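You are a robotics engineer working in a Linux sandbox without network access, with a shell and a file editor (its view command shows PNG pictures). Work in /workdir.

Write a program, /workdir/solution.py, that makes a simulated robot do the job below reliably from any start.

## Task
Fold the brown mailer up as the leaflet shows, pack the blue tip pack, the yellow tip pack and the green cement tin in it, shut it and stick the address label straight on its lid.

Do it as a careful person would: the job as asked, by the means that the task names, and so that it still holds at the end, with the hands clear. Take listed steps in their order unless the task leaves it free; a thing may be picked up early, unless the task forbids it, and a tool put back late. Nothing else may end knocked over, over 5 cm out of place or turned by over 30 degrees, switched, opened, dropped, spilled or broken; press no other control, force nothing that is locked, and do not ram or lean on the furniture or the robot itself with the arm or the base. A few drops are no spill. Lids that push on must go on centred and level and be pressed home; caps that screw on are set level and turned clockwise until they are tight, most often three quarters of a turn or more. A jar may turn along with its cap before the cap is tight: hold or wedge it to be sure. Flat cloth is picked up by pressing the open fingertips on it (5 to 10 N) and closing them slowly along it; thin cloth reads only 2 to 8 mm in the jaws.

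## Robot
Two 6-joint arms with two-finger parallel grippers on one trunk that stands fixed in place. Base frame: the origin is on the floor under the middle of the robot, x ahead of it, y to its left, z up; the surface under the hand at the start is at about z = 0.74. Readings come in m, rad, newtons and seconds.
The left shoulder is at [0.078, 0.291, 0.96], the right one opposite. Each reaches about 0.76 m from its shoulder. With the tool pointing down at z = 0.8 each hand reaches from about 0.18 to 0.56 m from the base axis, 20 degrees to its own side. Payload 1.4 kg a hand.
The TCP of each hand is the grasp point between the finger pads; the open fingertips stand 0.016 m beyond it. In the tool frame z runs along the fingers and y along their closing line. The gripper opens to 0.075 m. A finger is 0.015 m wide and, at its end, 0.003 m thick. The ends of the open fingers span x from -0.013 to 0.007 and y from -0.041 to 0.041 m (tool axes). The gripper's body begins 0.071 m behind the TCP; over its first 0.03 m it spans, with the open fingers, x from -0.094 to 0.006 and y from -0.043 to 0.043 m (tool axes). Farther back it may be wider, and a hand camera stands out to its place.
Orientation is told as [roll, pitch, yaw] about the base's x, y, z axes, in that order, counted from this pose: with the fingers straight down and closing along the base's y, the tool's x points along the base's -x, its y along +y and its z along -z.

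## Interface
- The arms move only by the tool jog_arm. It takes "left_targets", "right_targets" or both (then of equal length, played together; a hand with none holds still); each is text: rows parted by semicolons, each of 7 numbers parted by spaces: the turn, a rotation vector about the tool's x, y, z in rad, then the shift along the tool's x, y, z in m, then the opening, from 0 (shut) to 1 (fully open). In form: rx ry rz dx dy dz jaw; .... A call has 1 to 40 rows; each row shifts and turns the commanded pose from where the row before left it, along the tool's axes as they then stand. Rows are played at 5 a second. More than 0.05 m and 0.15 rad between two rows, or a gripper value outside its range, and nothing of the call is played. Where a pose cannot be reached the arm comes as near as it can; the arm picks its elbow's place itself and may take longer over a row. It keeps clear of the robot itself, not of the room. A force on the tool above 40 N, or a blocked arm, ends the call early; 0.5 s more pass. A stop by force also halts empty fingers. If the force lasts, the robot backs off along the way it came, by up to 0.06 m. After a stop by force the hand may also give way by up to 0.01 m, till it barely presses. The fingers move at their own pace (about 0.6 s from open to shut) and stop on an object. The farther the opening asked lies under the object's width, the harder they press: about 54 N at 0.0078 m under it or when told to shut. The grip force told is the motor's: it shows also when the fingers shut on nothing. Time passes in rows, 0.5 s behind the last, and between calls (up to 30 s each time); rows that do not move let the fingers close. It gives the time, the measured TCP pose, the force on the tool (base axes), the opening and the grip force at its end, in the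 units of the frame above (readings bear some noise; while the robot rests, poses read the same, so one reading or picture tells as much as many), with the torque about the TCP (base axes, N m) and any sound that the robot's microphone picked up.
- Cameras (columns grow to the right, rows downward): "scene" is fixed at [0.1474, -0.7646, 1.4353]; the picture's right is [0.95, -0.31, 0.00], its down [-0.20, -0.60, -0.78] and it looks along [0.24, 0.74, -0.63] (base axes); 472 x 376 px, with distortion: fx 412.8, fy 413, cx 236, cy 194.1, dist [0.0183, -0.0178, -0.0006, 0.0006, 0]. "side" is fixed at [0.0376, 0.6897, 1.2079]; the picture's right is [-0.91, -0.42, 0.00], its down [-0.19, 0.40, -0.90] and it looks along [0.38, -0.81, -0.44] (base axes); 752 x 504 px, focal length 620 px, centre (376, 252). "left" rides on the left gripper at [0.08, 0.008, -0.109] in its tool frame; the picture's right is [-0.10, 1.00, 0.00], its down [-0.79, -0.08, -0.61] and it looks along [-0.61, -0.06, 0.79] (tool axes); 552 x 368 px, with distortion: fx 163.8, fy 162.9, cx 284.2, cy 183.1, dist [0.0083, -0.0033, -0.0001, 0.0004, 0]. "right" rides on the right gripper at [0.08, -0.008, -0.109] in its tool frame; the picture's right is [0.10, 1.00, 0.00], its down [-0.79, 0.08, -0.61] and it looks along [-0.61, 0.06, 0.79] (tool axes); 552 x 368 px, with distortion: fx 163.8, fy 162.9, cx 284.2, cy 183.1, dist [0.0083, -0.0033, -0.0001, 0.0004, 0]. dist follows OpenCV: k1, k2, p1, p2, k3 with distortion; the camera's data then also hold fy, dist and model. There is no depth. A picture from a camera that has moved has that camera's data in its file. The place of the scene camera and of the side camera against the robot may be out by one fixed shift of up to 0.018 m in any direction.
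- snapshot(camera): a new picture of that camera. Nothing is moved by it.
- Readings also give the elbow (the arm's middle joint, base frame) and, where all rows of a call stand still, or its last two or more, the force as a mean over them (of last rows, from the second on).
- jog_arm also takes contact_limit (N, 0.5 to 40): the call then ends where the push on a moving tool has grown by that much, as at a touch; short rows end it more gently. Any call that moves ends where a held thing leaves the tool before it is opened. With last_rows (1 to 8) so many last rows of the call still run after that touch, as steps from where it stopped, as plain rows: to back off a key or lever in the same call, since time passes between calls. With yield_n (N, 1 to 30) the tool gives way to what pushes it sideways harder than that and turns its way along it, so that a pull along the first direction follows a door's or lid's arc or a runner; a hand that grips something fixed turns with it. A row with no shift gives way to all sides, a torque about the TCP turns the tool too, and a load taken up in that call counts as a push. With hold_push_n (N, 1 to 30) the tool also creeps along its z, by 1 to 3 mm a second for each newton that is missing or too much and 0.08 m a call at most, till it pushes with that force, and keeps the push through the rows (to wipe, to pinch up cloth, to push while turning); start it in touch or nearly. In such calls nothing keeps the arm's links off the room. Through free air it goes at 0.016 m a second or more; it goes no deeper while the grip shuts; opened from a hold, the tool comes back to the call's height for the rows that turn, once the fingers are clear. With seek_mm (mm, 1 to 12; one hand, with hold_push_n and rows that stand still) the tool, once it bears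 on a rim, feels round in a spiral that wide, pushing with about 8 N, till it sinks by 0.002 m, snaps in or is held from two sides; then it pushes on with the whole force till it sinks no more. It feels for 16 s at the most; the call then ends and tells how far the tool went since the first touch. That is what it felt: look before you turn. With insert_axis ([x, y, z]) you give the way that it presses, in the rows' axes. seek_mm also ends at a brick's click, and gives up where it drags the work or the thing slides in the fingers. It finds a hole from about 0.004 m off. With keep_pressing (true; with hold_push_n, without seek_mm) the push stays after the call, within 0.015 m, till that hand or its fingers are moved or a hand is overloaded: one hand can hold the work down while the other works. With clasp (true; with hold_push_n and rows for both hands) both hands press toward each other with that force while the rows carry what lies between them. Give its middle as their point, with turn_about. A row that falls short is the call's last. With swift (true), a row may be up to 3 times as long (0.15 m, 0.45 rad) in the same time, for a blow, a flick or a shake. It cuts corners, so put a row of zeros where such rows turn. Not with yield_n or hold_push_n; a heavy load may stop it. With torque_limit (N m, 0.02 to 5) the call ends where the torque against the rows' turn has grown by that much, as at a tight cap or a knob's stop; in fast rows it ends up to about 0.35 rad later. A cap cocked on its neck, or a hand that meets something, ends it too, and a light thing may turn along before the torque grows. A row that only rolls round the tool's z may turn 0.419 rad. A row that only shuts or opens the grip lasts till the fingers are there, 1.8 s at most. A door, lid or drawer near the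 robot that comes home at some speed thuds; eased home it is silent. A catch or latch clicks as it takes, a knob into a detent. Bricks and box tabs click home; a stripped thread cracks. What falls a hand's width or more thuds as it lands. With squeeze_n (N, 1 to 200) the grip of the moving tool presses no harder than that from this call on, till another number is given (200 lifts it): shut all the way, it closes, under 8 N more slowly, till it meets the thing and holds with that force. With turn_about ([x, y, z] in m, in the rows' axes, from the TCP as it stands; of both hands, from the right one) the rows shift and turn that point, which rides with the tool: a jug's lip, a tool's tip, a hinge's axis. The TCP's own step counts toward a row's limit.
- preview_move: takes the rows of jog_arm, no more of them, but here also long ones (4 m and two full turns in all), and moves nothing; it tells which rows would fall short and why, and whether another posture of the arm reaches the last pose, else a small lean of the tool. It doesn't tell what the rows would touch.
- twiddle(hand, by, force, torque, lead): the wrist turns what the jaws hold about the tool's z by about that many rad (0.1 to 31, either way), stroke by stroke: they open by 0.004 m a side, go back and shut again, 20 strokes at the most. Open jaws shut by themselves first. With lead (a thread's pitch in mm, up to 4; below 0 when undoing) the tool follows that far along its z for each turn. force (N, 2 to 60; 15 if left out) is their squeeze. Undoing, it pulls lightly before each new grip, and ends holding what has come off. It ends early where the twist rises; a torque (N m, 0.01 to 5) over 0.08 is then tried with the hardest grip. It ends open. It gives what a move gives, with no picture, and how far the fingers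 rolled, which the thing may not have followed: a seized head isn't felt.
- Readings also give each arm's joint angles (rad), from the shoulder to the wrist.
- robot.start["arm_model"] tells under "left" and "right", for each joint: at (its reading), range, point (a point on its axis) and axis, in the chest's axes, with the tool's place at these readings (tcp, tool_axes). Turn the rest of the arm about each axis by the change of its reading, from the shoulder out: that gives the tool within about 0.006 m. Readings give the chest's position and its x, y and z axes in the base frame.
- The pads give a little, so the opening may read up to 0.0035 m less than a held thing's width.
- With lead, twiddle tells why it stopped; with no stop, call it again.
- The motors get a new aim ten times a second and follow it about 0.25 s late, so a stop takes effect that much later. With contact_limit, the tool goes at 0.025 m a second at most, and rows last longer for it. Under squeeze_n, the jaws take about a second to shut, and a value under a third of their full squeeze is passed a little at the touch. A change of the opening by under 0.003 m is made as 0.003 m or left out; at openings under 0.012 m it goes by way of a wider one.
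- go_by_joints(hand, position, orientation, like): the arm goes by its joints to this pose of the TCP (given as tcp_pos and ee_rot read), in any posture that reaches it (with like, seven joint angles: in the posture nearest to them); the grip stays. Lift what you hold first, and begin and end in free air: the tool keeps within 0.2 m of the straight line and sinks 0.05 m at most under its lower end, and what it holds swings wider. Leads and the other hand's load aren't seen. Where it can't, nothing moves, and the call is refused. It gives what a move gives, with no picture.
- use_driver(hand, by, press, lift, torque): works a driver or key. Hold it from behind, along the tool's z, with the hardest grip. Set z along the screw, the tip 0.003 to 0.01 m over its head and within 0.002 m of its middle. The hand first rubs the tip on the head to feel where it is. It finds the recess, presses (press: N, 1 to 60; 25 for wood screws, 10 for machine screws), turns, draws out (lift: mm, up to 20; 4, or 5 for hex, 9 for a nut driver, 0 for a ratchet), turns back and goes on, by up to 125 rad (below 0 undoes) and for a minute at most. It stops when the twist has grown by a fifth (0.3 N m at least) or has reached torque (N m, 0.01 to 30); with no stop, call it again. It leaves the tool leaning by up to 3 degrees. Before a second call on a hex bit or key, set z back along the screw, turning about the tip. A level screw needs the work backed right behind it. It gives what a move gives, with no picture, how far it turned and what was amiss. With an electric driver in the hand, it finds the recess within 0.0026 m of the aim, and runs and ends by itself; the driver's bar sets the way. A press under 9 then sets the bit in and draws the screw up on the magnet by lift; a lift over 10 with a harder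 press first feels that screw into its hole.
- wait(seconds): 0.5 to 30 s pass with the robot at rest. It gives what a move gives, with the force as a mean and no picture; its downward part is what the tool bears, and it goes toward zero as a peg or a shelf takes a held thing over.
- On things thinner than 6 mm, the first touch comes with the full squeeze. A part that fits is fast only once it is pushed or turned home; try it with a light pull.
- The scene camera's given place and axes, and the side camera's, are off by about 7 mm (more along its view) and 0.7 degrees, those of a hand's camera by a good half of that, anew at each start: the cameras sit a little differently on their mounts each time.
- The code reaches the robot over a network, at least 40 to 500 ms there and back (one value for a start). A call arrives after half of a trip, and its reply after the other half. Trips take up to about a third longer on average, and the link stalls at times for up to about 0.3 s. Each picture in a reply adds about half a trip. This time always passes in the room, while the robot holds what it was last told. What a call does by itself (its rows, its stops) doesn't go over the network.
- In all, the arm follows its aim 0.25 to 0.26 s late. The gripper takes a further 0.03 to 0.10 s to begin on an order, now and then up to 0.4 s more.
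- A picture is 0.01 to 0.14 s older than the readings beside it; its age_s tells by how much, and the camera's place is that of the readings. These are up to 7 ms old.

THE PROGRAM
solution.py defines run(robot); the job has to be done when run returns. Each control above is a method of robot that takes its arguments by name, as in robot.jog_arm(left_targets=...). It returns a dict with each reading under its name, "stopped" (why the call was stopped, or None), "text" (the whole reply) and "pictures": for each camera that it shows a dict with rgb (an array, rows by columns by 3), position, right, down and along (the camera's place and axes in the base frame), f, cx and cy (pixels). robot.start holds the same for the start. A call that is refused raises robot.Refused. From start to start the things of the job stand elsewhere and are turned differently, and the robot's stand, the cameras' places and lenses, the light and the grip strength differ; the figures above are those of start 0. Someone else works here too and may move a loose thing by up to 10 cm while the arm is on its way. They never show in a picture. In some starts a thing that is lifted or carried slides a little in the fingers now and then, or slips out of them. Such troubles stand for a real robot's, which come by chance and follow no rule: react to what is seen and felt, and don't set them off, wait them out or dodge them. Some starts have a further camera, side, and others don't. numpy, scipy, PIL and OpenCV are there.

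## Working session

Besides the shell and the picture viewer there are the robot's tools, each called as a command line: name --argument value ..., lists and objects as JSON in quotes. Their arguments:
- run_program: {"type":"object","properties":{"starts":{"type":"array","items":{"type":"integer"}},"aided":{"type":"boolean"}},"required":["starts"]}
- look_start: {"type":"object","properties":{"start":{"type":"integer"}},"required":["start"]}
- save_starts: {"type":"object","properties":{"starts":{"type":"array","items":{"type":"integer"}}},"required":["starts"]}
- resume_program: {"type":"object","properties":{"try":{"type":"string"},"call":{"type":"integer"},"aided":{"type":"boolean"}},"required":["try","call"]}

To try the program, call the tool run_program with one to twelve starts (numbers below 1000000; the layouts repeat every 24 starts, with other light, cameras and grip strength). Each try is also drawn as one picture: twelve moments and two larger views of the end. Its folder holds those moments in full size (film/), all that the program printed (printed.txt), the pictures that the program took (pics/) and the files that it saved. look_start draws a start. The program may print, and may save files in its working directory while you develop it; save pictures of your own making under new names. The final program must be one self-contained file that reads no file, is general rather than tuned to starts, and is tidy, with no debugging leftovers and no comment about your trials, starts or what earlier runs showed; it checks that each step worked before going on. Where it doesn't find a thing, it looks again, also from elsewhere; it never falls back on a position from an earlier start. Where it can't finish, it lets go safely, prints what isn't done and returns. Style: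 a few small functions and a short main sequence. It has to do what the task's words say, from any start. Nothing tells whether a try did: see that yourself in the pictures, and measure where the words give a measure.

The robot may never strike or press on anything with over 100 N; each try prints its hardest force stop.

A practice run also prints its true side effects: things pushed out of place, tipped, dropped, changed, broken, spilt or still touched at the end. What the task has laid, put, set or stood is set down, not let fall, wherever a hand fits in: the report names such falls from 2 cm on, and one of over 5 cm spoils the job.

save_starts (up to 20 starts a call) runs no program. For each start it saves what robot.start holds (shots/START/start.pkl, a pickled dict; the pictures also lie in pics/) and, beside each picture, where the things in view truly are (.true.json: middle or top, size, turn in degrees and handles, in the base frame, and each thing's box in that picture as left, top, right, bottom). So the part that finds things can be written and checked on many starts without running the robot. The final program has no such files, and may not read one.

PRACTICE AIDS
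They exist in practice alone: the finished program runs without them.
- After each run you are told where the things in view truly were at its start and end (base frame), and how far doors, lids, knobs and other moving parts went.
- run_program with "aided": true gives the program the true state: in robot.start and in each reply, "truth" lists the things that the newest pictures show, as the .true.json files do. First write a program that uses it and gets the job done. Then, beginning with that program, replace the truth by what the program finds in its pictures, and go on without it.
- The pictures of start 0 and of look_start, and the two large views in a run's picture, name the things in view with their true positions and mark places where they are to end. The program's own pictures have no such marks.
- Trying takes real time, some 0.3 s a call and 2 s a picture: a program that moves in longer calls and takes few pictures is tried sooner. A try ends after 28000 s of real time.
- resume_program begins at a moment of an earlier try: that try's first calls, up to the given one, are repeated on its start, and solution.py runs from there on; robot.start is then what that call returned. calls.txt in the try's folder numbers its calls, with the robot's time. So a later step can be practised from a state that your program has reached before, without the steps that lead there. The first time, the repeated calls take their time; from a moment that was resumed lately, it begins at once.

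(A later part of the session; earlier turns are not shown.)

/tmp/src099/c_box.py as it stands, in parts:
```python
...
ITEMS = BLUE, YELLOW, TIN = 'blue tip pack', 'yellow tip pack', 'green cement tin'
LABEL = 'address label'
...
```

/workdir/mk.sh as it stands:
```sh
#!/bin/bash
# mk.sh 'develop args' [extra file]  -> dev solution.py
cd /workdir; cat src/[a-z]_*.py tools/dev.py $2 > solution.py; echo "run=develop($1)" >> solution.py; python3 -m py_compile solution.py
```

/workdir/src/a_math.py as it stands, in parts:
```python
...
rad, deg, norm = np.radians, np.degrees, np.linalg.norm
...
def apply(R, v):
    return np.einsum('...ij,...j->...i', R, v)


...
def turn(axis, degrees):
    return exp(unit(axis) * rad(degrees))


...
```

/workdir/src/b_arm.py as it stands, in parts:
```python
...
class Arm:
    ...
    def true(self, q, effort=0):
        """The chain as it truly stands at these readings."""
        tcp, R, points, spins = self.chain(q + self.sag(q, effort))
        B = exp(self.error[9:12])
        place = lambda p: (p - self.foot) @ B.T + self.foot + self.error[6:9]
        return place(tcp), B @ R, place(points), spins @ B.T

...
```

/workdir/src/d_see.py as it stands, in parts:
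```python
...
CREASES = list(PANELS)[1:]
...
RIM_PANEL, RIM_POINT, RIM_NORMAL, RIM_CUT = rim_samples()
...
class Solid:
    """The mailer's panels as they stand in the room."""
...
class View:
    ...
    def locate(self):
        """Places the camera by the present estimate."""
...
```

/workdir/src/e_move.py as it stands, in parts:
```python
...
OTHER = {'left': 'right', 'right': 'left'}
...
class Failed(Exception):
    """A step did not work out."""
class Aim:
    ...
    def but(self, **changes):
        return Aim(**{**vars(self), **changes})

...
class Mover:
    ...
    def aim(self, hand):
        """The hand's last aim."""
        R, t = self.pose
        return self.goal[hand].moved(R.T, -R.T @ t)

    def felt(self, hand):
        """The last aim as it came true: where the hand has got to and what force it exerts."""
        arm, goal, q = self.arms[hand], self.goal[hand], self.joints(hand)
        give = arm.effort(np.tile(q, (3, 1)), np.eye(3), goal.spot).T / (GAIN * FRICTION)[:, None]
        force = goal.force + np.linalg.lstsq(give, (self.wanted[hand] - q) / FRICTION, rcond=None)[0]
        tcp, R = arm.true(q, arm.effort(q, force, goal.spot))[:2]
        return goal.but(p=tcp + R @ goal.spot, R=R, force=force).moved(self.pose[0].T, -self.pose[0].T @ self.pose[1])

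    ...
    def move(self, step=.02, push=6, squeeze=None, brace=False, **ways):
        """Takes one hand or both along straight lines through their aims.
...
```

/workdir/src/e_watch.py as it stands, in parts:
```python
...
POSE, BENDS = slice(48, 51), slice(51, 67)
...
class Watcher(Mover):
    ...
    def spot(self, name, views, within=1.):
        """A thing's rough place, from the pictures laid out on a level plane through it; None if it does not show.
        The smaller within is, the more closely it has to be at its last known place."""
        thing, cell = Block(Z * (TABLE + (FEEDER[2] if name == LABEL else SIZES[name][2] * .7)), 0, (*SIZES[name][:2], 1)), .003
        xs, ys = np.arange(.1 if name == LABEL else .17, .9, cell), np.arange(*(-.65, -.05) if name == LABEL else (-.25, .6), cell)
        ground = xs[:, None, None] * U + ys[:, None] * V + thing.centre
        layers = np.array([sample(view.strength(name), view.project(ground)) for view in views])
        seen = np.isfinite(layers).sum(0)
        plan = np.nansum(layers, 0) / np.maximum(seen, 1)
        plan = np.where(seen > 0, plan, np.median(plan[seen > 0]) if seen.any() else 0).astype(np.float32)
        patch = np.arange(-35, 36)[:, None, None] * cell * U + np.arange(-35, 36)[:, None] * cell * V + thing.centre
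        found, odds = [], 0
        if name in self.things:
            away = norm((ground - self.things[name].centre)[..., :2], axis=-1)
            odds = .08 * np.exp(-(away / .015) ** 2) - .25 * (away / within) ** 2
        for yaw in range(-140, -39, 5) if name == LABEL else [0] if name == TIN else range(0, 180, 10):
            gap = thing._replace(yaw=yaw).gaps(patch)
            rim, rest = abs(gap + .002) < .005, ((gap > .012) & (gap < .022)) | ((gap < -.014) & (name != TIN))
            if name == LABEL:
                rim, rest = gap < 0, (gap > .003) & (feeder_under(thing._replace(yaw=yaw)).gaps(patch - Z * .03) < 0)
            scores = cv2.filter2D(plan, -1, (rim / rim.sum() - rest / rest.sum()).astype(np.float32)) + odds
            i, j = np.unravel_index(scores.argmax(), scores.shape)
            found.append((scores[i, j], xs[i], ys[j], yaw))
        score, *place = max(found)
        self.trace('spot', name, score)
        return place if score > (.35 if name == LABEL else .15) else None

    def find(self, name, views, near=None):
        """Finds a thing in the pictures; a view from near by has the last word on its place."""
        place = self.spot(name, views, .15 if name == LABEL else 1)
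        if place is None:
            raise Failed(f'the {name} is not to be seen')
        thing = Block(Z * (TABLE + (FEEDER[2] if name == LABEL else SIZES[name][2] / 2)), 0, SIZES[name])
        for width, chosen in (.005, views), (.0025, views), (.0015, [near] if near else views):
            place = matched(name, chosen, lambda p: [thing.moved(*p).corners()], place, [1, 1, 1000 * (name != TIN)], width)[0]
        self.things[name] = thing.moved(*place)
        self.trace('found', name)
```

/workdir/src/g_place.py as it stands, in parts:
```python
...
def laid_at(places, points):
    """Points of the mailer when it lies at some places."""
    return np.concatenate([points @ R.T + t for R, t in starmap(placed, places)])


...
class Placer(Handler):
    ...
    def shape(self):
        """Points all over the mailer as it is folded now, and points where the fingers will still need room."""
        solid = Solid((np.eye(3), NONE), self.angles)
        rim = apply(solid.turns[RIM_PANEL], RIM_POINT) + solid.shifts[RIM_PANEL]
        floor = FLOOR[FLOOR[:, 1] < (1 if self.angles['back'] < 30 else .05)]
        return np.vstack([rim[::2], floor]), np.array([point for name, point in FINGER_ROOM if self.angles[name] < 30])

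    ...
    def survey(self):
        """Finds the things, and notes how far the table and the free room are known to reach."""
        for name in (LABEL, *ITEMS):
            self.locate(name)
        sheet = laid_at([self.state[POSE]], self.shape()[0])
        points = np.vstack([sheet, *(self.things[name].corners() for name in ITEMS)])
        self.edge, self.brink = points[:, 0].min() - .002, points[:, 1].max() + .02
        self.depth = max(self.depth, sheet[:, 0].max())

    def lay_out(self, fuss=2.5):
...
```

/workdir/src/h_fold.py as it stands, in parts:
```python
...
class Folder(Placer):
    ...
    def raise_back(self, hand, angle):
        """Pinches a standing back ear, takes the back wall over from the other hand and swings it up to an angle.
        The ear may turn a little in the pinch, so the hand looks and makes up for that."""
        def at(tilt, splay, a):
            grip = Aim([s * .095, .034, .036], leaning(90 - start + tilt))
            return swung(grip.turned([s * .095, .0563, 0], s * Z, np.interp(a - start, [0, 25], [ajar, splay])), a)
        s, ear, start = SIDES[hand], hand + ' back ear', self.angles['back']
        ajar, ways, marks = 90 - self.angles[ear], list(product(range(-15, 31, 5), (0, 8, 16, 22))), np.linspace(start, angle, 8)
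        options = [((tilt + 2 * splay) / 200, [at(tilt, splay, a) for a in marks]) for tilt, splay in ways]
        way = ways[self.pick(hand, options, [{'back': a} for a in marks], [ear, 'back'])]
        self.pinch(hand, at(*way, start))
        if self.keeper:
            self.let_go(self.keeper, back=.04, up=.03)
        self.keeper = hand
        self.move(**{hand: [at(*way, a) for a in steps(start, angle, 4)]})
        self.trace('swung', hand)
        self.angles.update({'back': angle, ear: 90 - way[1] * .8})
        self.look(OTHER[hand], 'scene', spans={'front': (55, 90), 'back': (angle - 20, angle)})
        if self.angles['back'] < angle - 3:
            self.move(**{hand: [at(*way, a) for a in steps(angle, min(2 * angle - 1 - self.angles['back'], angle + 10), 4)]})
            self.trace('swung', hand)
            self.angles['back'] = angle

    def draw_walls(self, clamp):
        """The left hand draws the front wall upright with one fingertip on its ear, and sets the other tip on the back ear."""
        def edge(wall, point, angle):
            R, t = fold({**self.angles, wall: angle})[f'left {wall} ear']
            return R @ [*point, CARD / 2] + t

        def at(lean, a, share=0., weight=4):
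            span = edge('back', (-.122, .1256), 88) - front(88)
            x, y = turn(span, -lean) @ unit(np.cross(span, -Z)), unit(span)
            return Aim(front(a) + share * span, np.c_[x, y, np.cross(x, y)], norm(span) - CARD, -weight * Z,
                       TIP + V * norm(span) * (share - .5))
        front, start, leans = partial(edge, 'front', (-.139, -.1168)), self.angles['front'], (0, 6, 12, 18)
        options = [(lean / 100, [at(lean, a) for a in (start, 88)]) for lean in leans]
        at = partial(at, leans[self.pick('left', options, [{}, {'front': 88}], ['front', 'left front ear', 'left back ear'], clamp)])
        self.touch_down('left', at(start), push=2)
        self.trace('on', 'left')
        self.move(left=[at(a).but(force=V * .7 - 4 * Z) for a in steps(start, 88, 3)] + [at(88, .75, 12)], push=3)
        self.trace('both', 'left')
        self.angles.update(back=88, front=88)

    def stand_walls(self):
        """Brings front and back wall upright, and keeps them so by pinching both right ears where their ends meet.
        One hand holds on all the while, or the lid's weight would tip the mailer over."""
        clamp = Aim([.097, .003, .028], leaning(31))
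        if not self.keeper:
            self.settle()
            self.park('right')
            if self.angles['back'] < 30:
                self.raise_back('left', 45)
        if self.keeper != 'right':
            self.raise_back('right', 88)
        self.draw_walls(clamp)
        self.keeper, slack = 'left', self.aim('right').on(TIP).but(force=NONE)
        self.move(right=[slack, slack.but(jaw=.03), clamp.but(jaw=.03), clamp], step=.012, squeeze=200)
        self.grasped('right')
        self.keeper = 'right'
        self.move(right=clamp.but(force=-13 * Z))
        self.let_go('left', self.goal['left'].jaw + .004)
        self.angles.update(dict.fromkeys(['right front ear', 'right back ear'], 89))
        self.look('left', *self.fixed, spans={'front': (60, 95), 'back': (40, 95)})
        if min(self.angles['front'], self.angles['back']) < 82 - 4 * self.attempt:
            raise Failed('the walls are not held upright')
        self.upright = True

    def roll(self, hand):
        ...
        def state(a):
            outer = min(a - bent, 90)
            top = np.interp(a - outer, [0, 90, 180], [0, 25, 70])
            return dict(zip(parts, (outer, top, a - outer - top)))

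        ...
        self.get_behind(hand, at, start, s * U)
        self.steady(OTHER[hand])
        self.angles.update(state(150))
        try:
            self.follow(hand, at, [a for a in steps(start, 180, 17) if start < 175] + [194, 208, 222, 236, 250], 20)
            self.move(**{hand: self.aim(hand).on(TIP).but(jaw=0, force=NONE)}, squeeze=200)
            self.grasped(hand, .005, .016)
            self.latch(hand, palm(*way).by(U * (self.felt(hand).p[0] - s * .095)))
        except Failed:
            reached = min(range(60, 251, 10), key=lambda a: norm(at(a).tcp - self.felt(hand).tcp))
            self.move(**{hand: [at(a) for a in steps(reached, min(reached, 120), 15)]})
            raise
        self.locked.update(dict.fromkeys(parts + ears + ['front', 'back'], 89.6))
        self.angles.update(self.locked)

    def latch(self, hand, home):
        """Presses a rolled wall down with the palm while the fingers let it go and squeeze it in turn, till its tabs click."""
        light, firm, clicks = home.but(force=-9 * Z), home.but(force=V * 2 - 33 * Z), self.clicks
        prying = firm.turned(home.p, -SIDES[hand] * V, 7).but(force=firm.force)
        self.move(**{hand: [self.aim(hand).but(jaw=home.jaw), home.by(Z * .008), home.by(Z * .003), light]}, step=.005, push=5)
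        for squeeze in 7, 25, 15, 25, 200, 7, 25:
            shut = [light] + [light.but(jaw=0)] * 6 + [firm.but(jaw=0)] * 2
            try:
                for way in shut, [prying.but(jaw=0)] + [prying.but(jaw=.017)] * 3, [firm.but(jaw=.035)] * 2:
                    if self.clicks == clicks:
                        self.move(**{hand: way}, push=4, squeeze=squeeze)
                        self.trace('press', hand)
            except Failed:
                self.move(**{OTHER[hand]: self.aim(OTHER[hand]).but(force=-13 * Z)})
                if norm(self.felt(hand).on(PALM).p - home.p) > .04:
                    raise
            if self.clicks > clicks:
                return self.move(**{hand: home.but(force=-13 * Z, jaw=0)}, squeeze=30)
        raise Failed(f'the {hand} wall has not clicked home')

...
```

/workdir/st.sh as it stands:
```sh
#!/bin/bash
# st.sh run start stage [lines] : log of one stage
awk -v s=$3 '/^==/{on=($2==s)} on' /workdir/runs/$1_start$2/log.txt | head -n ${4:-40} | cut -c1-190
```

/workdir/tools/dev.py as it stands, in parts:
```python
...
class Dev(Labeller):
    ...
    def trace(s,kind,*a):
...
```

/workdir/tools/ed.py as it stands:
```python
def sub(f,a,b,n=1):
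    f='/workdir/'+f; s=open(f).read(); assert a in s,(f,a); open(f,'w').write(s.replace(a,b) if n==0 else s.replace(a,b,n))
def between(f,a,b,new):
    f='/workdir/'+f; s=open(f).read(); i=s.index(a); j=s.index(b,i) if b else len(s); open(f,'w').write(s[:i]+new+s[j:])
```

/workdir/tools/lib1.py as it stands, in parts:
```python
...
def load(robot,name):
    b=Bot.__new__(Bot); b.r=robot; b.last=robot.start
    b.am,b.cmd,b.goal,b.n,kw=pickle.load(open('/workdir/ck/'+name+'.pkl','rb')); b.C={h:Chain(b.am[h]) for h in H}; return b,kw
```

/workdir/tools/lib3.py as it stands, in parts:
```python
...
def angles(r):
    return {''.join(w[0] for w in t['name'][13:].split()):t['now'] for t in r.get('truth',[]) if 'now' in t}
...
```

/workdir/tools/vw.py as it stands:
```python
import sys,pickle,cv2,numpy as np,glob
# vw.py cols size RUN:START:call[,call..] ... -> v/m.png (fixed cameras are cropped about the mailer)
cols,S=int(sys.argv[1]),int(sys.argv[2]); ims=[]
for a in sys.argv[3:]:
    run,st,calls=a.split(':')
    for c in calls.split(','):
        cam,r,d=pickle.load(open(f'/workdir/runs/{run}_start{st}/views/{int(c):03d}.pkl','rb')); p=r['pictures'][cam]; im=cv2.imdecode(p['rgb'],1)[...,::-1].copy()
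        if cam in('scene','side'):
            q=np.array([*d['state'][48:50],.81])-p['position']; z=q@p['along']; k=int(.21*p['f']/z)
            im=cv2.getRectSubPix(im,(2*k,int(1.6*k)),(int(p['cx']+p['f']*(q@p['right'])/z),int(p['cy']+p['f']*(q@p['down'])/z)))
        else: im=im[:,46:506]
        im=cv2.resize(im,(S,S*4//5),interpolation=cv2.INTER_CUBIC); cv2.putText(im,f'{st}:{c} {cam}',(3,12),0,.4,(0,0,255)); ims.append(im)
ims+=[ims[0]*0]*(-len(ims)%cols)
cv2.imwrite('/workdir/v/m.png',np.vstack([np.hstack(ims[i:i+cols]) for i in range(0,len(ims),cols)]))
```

```bash
cd /workdir && cat > /tmp/e.py <<'E'
from ed import *
f='src/h_fold.py'
sub(f,"spans={'front': (55, 90), 'back': (angle - 20, angle)})","spans={'back': (angle - 20, angle)})")
sub(f,'''        self.trace('both', 'left')
''','''        self.trace('both', 'left')
        if norm(self.felt('left').p - self.aim('left').p) > .008:
            raise Failed('the fingertips have missed the ears')
''')
sub(f,'''            if self.angles['back'] < 30:
                self.raise_back('left', 45)
''','''        if self.angles['back'] < (75 if self.keeper == 'right' else 0 if self.keeper else 30):
            self.raise_back('left', max(self.angles['back'] + 3, 45))
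''')
between(f,"        for squeeze in 7, 25, 15, 25, 200, 7, 25:","            except Failed:\n                self.move(**{OTHER",'''        for squeeze in 7, 25, 15, 25, 200, 7, 25:
            shut = [light] + [light.but(jaw=0)] * 6 + [firm.but(jaw=0)] * 2
            try:
                for way in shut, [prying.but(jaw=0)] + [prying.but(jaw=.017)] * 3:
                    self.move(**{hand: way}, push=4, squeeze=squeeze)
                    self.trace('press', hand)
                if self.clicks == clicks:
                    self.move(**{hand: [firm.but(jaw=.035)] * 2}, push=4)
                    self.trace('press', hand)
''')
f='src/e_watch.py'
sub(f,"        place = self.spot(name, views, .15 if name == LABEL else 1)\n        if place is None:","        place = self.spot(name, views, .15) or name != LABEL and self.spot(name, views)\n        if not place:")
E
PYTHONPATH=tools python3 /tmp/e.py; grep -n "def steps" -A3 src/*.py; grep -n "def strength" -A22 src/d_see.py; for s in 79 80 82 83 84 86 88 89; do echo $s $(grep -A1 "click" runs/131_start$s/log.txt | grep "press" | sed 's/.*\] w\([0-9.]*\).* \([lr]t[0-9]*\).*/w\1 \2/' | tr '\n' ' ') $(grep -c "  press " runs/131_start$s/log.txt); done; python3 tools/vw.py 2 460 131:81:417,418; grep "== 13" runs/131_start85/log.txt
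```

```text
src/a_math.py:43:def steps(start, end, size):
src/a_math.py-44-    return np.linspace(start, end, int(abs(end - start) / size) + 2)
src/a_math.py-45-
src/a_math.py-46-
177:    def strength(self, name):
178-        """How much each pixel looks like the rim of a thing."""
179-        r, g, b = np.moveaxis(self.rgb / (3 * self.grey[..., None] + 30), -1, 0)
180-        if name == LABEL:
181-            return np.log(self.rgb[..., 2] + 10) * self.open
182-        hue = {'blue': b - (r + g) / 2 - .03, 'yellow': np.minimum(2 * g - r - b, r - b) - .025, 'green': g - np.maximum(r, b) - .02}
183-        return np.clip(hue[name.split()[0]] / .12, 0, 1) * self.open
184-
185-    def contrast(self, image, corners, width):
186-        """How much stronger an image is just inside the outline of a convex body than just outside it."""
187-        pixels = self.project(corners)
188-        if pixels.min() < -2000:
189-            return 0
190-        hull = cv2.convexHull(pixels.astype(np.float32))[:, 0]
191-        sides = np.roll(hull, -1, 0) - hull
192-        along = hull + sides * np.linspace(.05, .95, 12)[:, None, None]
193-        normals = unit(sides[:, ::-1] * [1, -1]) * max(width * self.f / norm(corners[0] - self.position), .8)
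194-        return np.nansum((sample(image, along - normals) - sample(image, along + normals)) * norm(sides, axis=1))
195-
196-    def finger_shift(self):
197-        """How far the open fingers show from where the camera's mount puts them, in tool axes."""
198-        tcp, T = self.arm.true(self.q)[:2]
199-        ends = np.concatenate([np.stack([FINGER_RIM[:-1], FINGER_RIM[1:]], 1), np.stack([FINGER_RIM[1:], FINGER_RIM[:-1]], 1) * [1, -1, 1]])
79 w17.0 lt95 w17.0 rt95 4
80 w17.4 lt95 w17.4 rt94 4
82 w16.8 lt95 w17.0 rt95 4
83 w17.7 lt95 w16.8 rt95 4
84 w16.8 lt95 w16.5 rt91 4
86 w17.4 lt95 w16.8 rt95 7
88 w16.7 lt95 w16.7 rt95 4
89 w16.8 lt94 w17.3 rt94 4
== 13 close_last_side call 385 t 581.1
```

View /workdir/v/m.png

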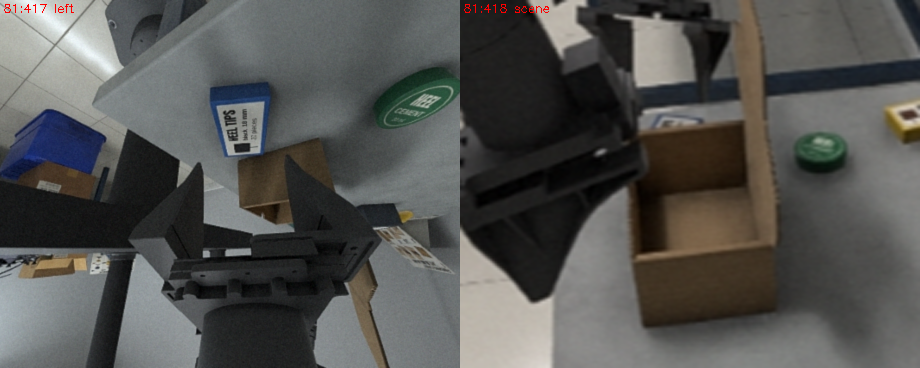

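```bash
cd /workdir && cat > /tmp/t.py <<'E'
import json,glob,numpy as np
for f in sorted(glob.glob('/workdir/src/[a-c]_*.py')): exec(open(f).read())
exec(open('/workdir/src/d_see.py').read())
o=[]
for s in range(24):
    T={}
    for f in glob.glob(f'/workdir/shots/{s}/pics/*.true.json'):
        d=json.load(open(f)); d=d if isinstance(d,list) else d.get('things',d)
        for t in d: T[t['name']]=t
    m=T['brown mailer']; so=Solid((turn(Z,m['yaw']),np.array(m['centre'])),dict.fromkeys(CREASES,0.))
    rim=apply(so.turns[RIM_PANEL],RIM_POINT)+so.shifts[RIM_PANEL]
    o.append(round(min(T[n]['centre'][0] for n in ITEMS if n in T)-rim[:,0].min(),3))
print(o)
E
python3 /tmp/t.py; cat > /tmp/e.py <<'E'
from ed import *
f='src/e_watch.py'
sub(f,"np.arange(.1 if name == LABEL else .17, .9, cell)","np.arange(.1 if name == LABEL else self.edge - .01, .9, cell)")
f='src/g_place.py'
sub(f,'''        for name in (LABEL, *ITEMS):
            self.locate(name)
        sheet = laid_at([self.state[POSE]], self.shape()[0])
''','''        sheet = laid_at([self.state[POSE]], self.shape()[0])
        self.edge = sheet[:, 0].min() - .03 * self.attempt
        for name in (LABEL, *ITEMS):
            self.locate(name)
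''')
E
PYTHONPATH=tools python3 /tmp/e.py;  ./mk.sh "source='131',stage=12,stop=13,tries=2,peek=1,fine=(13,)"
```

```text
[np.float64(0.091), np.float64(0.072), np.float64(0.159), np.float64(0.061), np.float64(0.166), np.float64(0.112), np.float64(0.045), np.float64(0.237), np.float64(0.121), np.float64(0.083), np.float64(0.205), np.float64(0.089), np.float64(0.115), np.float64(0.266), np.float64(0.23), np.float64(0.153), np.float64(0.293), np.float64(0.098), np.float64(0.27), np.float64(0.315), np.float64(0.092), np.float64(0.27), np.float64(0.095), np.float64(0.12)]
```

resume_program --try "131_start85" --call 385 --aided true

```text
start 85: the program ran to its end; ended at 629 s after 40 calls; force stops 0; side effects: none; picture: runs/132_start85/film.png
truly, at the start (base frame, m): brown mailer middle [0.393, -0.047, 0.741], turned -57.0 degrees; blue tip pack middle [0.483, 0.269, 0.749], turned 6.0 degrees; brown mailer inside top [0.396, -0.045, 0.743], turned -57.0 degrees; yellow tip pack middle [0.682, 0.187, 0.749], turned -80.0 degrees; green cement tin middle [0.599, 0.243, 0.748], turned -159.0 degrees; address label middle [0.545, -0.369, 0.815], turned -109.0 degrees; brown mailer front wall middle [0.315, -0.098, 0.741], turned to -0.0 degrees (shut 90.0, open 0.0); brown mailer right front ear middle [0.382, -0.198, 0.741], turned to -0.0 degrees (shut 90.0, open 0.0); brown mailer left front ear middle [0.25, 0.004, 0.741], turned to -0.0 degrees (shut 90.0, open 0.0); brown mailer right outer wall middle [0.467, -0.16, 0.741], turned to -0.0 degrees (shut 90.0, open 0.0); brown mailer left outer wall middle [0.319, 0.066, 0.741], turned to -0.0 degrees (shut 90.0, open 0.0); brown mailer back wall middle [0.471, 0.004, 0.741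], turned to -0.0 degrees (shut 90.0, open 0.0); brown mailer right wall top middle [0.489, -0.193, 0.741], turned to 0.0 degrees (shut 90.0, open 0.0); brown mailer left wall top middle [0.297, 0.1, 0.741], turned to 0.0 degrees (shut 90.0, open 0.0); brown mailer right back ear middle [0.535, -0.097, 0.741], turned to 0.0 degrees (shut 90.0, open 0.0); brown mailer left back ear middle [0.404, 0.104, 0.741], turned to 0.0 degrees (shut 90.0, open 0.0)
truly, at the end (base frame, m): brown mailer middle [0.401, -0.017, 0.741], turned -90.0 degrees; blue tip pack middle [0.483, 0.269, 0.749], turned 6.0 degrees; brown mailer inside top [0.405, -0.017, 0.743], turned -90.0 degrees; yellow tip pack middle [0.682, 0.187, 0.749], turned -80.0 degrees; green cement tin middle [0.599, 0.243, 0.748], turned -159.0 degrees; address label middle [0.545, -0.369, 0.815], turned -109.0 degrees; brown mailer right wall top middle [0.402, -0.113, 0.814], turned to 91.5 degrees (shut 90.0, open 0.0); brown mailer left wall top middle [0.401, 0.078, 0.814], turned to 91.3 degrees (shut 90.0, open 0.0); brown mailer left front ear middle [0.369, 0.078, 0.777], turned to 89.5 degrees (shut 90.0, open 0.0); brown mailer right front ear middle [0.37, -0.113, 0.777], turned to 89.5 degrees (shut 90.0, open 0.0); brown mailer left inner wall middle [0.401, 0.074, 0.778], turned to 88.1 degrees (shut 90.0, open 0.0); brown mailer left outer wall middle [0.401, 0.081, 0.778], turned to 89.6 degrees (shut 90.0, open 0.0); brown mailer right inner wall middle [0.402, -0.109, 0.778], turned to 87.9 degrees (shut 90.0, open 0.0); brown mailer right outer wall middle [0.402, -0.116, 0.778], turned to 89.6 degrees (shut 90.0, open 0.0); brown mailer left back ear middle [0.433, 0.078, 0.777], turned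 to 89.5 degrees (shut 90.0, open 0.0); brown mailer right back ear middle [0.434, -0.112, 0.777], turned to 89.5 degrees (shut 90.0, open 0.0)
truly, parts that move: brown mailer front wall turns from 90 (shut) to 0 (open) degrees: -0 at the start, -0 to 138.2 on the way, 87.7 at the end; brown mailer right front ear turns from 90 (shut) to 0 (open) degrees: -0 at the start, -6.8 to 156.7 on the way, 89.5 at the end; brown mailer left front ear turns from 90 (shut) to 0 (open) degrees: -0 at the start, -5.9 to 157 on the way, 89.5 at the end; brown mailer right outer wall turns from 90 (shut) to 0 (open) degrees: -0 at the start, -0 to 90.4 on the way, 89.6 at the end; brown mailer left outer wall turns from 90 (shut) to 0 (open) degrees: -0 at the start, -0 to 90.5 on the way, 89.6 at the end; brown mailer back wall turns from 90 (shut) to 0 (open) degrees: -0 at the start, -0 to 87.4 on the way, 87.4 at the end; brown mailer right wall top turns from 90 (shut) to 0 (open) degrees: 0 at the start, -3.5 to 94.9 on the way, 91.5 at the end; brown mailer left wall top turns from 90 (shut) to 0 (open) degrees: 0 at the start, -1.3 to 92.7 on the way, 91.3 at the end
```

```bash
cd /workdir; grep "press\|click" runs/132_start85/log.txt | cut -c1-130; ./st.sh 131 84 20 30 | cut -c1-150 | tail -7; sed -n '640,668p' runs/131_start84/calls.txt | awk '{printf "%s %s; ",$1,$4}'; python3 tools/vw.py 4 370 131:84:649,658,661,666,669,671,673,675
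```

```text
  press 413 r [93 -34 69] d[2 0 -8] F[1 -2 -26] w8.6 | [402 -15 741] -90 tilt0 rbe90 rfe90 ri119 ro90 rt60
  press 415 r [86 -33 68] d[-5 1 -9] F[3 -1 -24] w17.4 | [402 -15 741] -90 tilt0 rbe90 rfe90 ri105 ro90 rt70
  press 417 r [82 -31 71] d[-9 3 -6] F[2 -2 -26] w34.8 | [402 -16 741] -90 tilt0 rbe89 rfe89 ri86 ro89 rt82
  press 419 r [93 -34 68] d[2 0 -9] F[1 -1 -26] w8.6 | [401 -15 741] -90 tilt0 rbe90 rfe90 ri109 ro90 rt71
  NOTE 421 heard: click, click
  press 421 r [88 -33 68] d[-3 1 -9] F[3 -1 -24] w16.9 | [401 -16 741] -90 tilt0 rbe90 rfe90 ri86 ro90 rt95
  look 640 l q0.82 n44 [410 -7] -85.5 err[-1 -2] 0.5 
  snap 642 laid r [21 -36 91] d[1 3 4] F[0 -1 0] w0.3 | [436 -32 825] -85 tilt2
  astray 643 l [5 34 122] d[0 2 1] F[1 0 -1] w30.6 | [428 -7 741] -86 tilt0 
  anchor 645 left [-1 1 -3] 1.4
  snap 649 free r [24 -83 83] d[1 -1 -2] F[0 0 0] w12.3 | [431 -32 815] -85 tilt2
  astray 653 l [3 37 133] d[2 2 1] F[-1 -1 1] w40.5 | [429 -8 741] -86 tilt0 
  anchor 655 left [3 -1 -1] 1.5
640 snapshot; 641 jog_arm; 642 snapshot; 643 jog_arm; 644 snapshot; 645 go_by_joints; 646 jog_arm; 647 jog_arm; 648 jog_arm; 649 snapshot; 650 jog_arm; 651 jog_arm; 652 jog_arm; 653 jog_arm; 654 snapshot; 655 go_by_joints; 656 jog_arm; 657 jog_arm; 658 snapshot; 659 snapshot; 660 snapshot; 661 snapshot; 662 jog_arm; 663 jog_arm; 664 jog_arm; 665 jog_arm; 666 snapshot; 667 jog_arm; 668 jog_arm; 
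```

View /workdir/v/m.png

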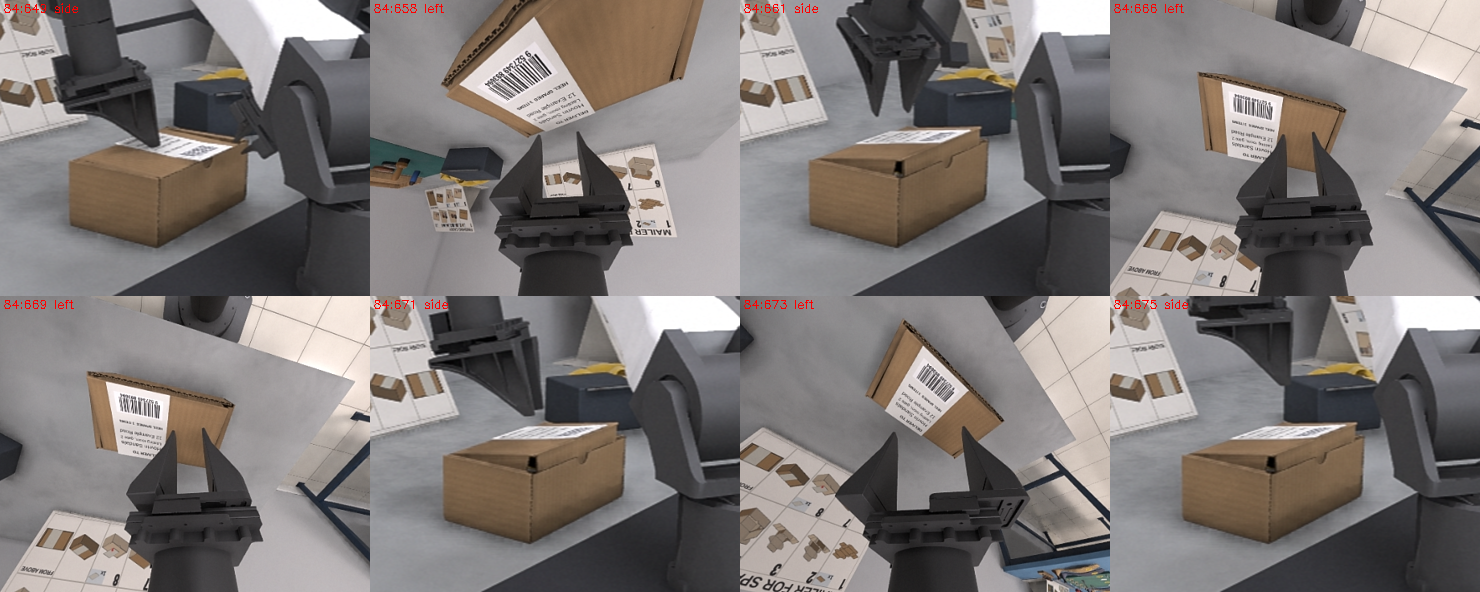

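```bash
cd /workdir; wc -l src/*; cat src/z_main.py
```

```text
    51 src/a_math.py
   138 src/b_arm.py
   102 src/c_box.py
   243 src/d_see.py
   302 src/e_move.py
   200 src/e_watch.py
   218 src/f_hand.py
   213 src/g_place.py
   352 src/h_fold.py
   119 src/i_pack.py
   129 src/j_shut.py
   150 src/k_label.py
    43 src/z_main.py
  2260 total


# ---------------------------------------------------------------- the job

def fold_up(bot):
    bot.persist(bot.calibrate)
    bot.persist(bot.survey)
    bot.persist(bot.lay_out)
    bot.persist(bot.stand_front, 'front', 'right front ear', tries=6)
    for hand in 'right', 'left':
        bot.persist(partial(bot.turn_front_ear, hand), hand + ' front ear')
    for hand in 'left', 'right':
        bot.persist(partial(bot.stand_back_ear, hand), hand + ' back ear')
    for hand in 'right', 'left':
        bot.persist(partial(bot.start_side, hand), hand + ' outer', hand + ' inner')
    bot.persist(partial(bot.lay_out, 8))
    bot.persist(bot.close_first_side, 'back', 'front', *flap('left outer'))
    bot.persist(bot.close_last_side, *flap('right outer'))


def shut(bot):
    bot.persist(bot.bend_right_wing, 'right wing')
    bot.persist(bot.shut_lid, 'lid', 'tuck', 'left wing')


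def label(bot):
    bot.persist(bot.present_lid)
    bot.persist(bot.stick_label)
    bot.persist(bot.press_label)
    bot.persist(bot.shut_lid, 'lid')
    bot.persist(bot.check_label, tries=2)


def run(robot):
    bot = Labeller(robot)
    job = [('fold the mailer', fold_up), ('pack it', Packer.pack_all), ('shut it', shut), ('label it', label)]
    try:
        while job:
            job[0][1](bot)
            job.pop(0)
    except (Failed, robot.Refused) as trouble:
        print(f'Not done, as {trouble}:', ', '.join(name for name, _ in job))
    bot.put_back()
```

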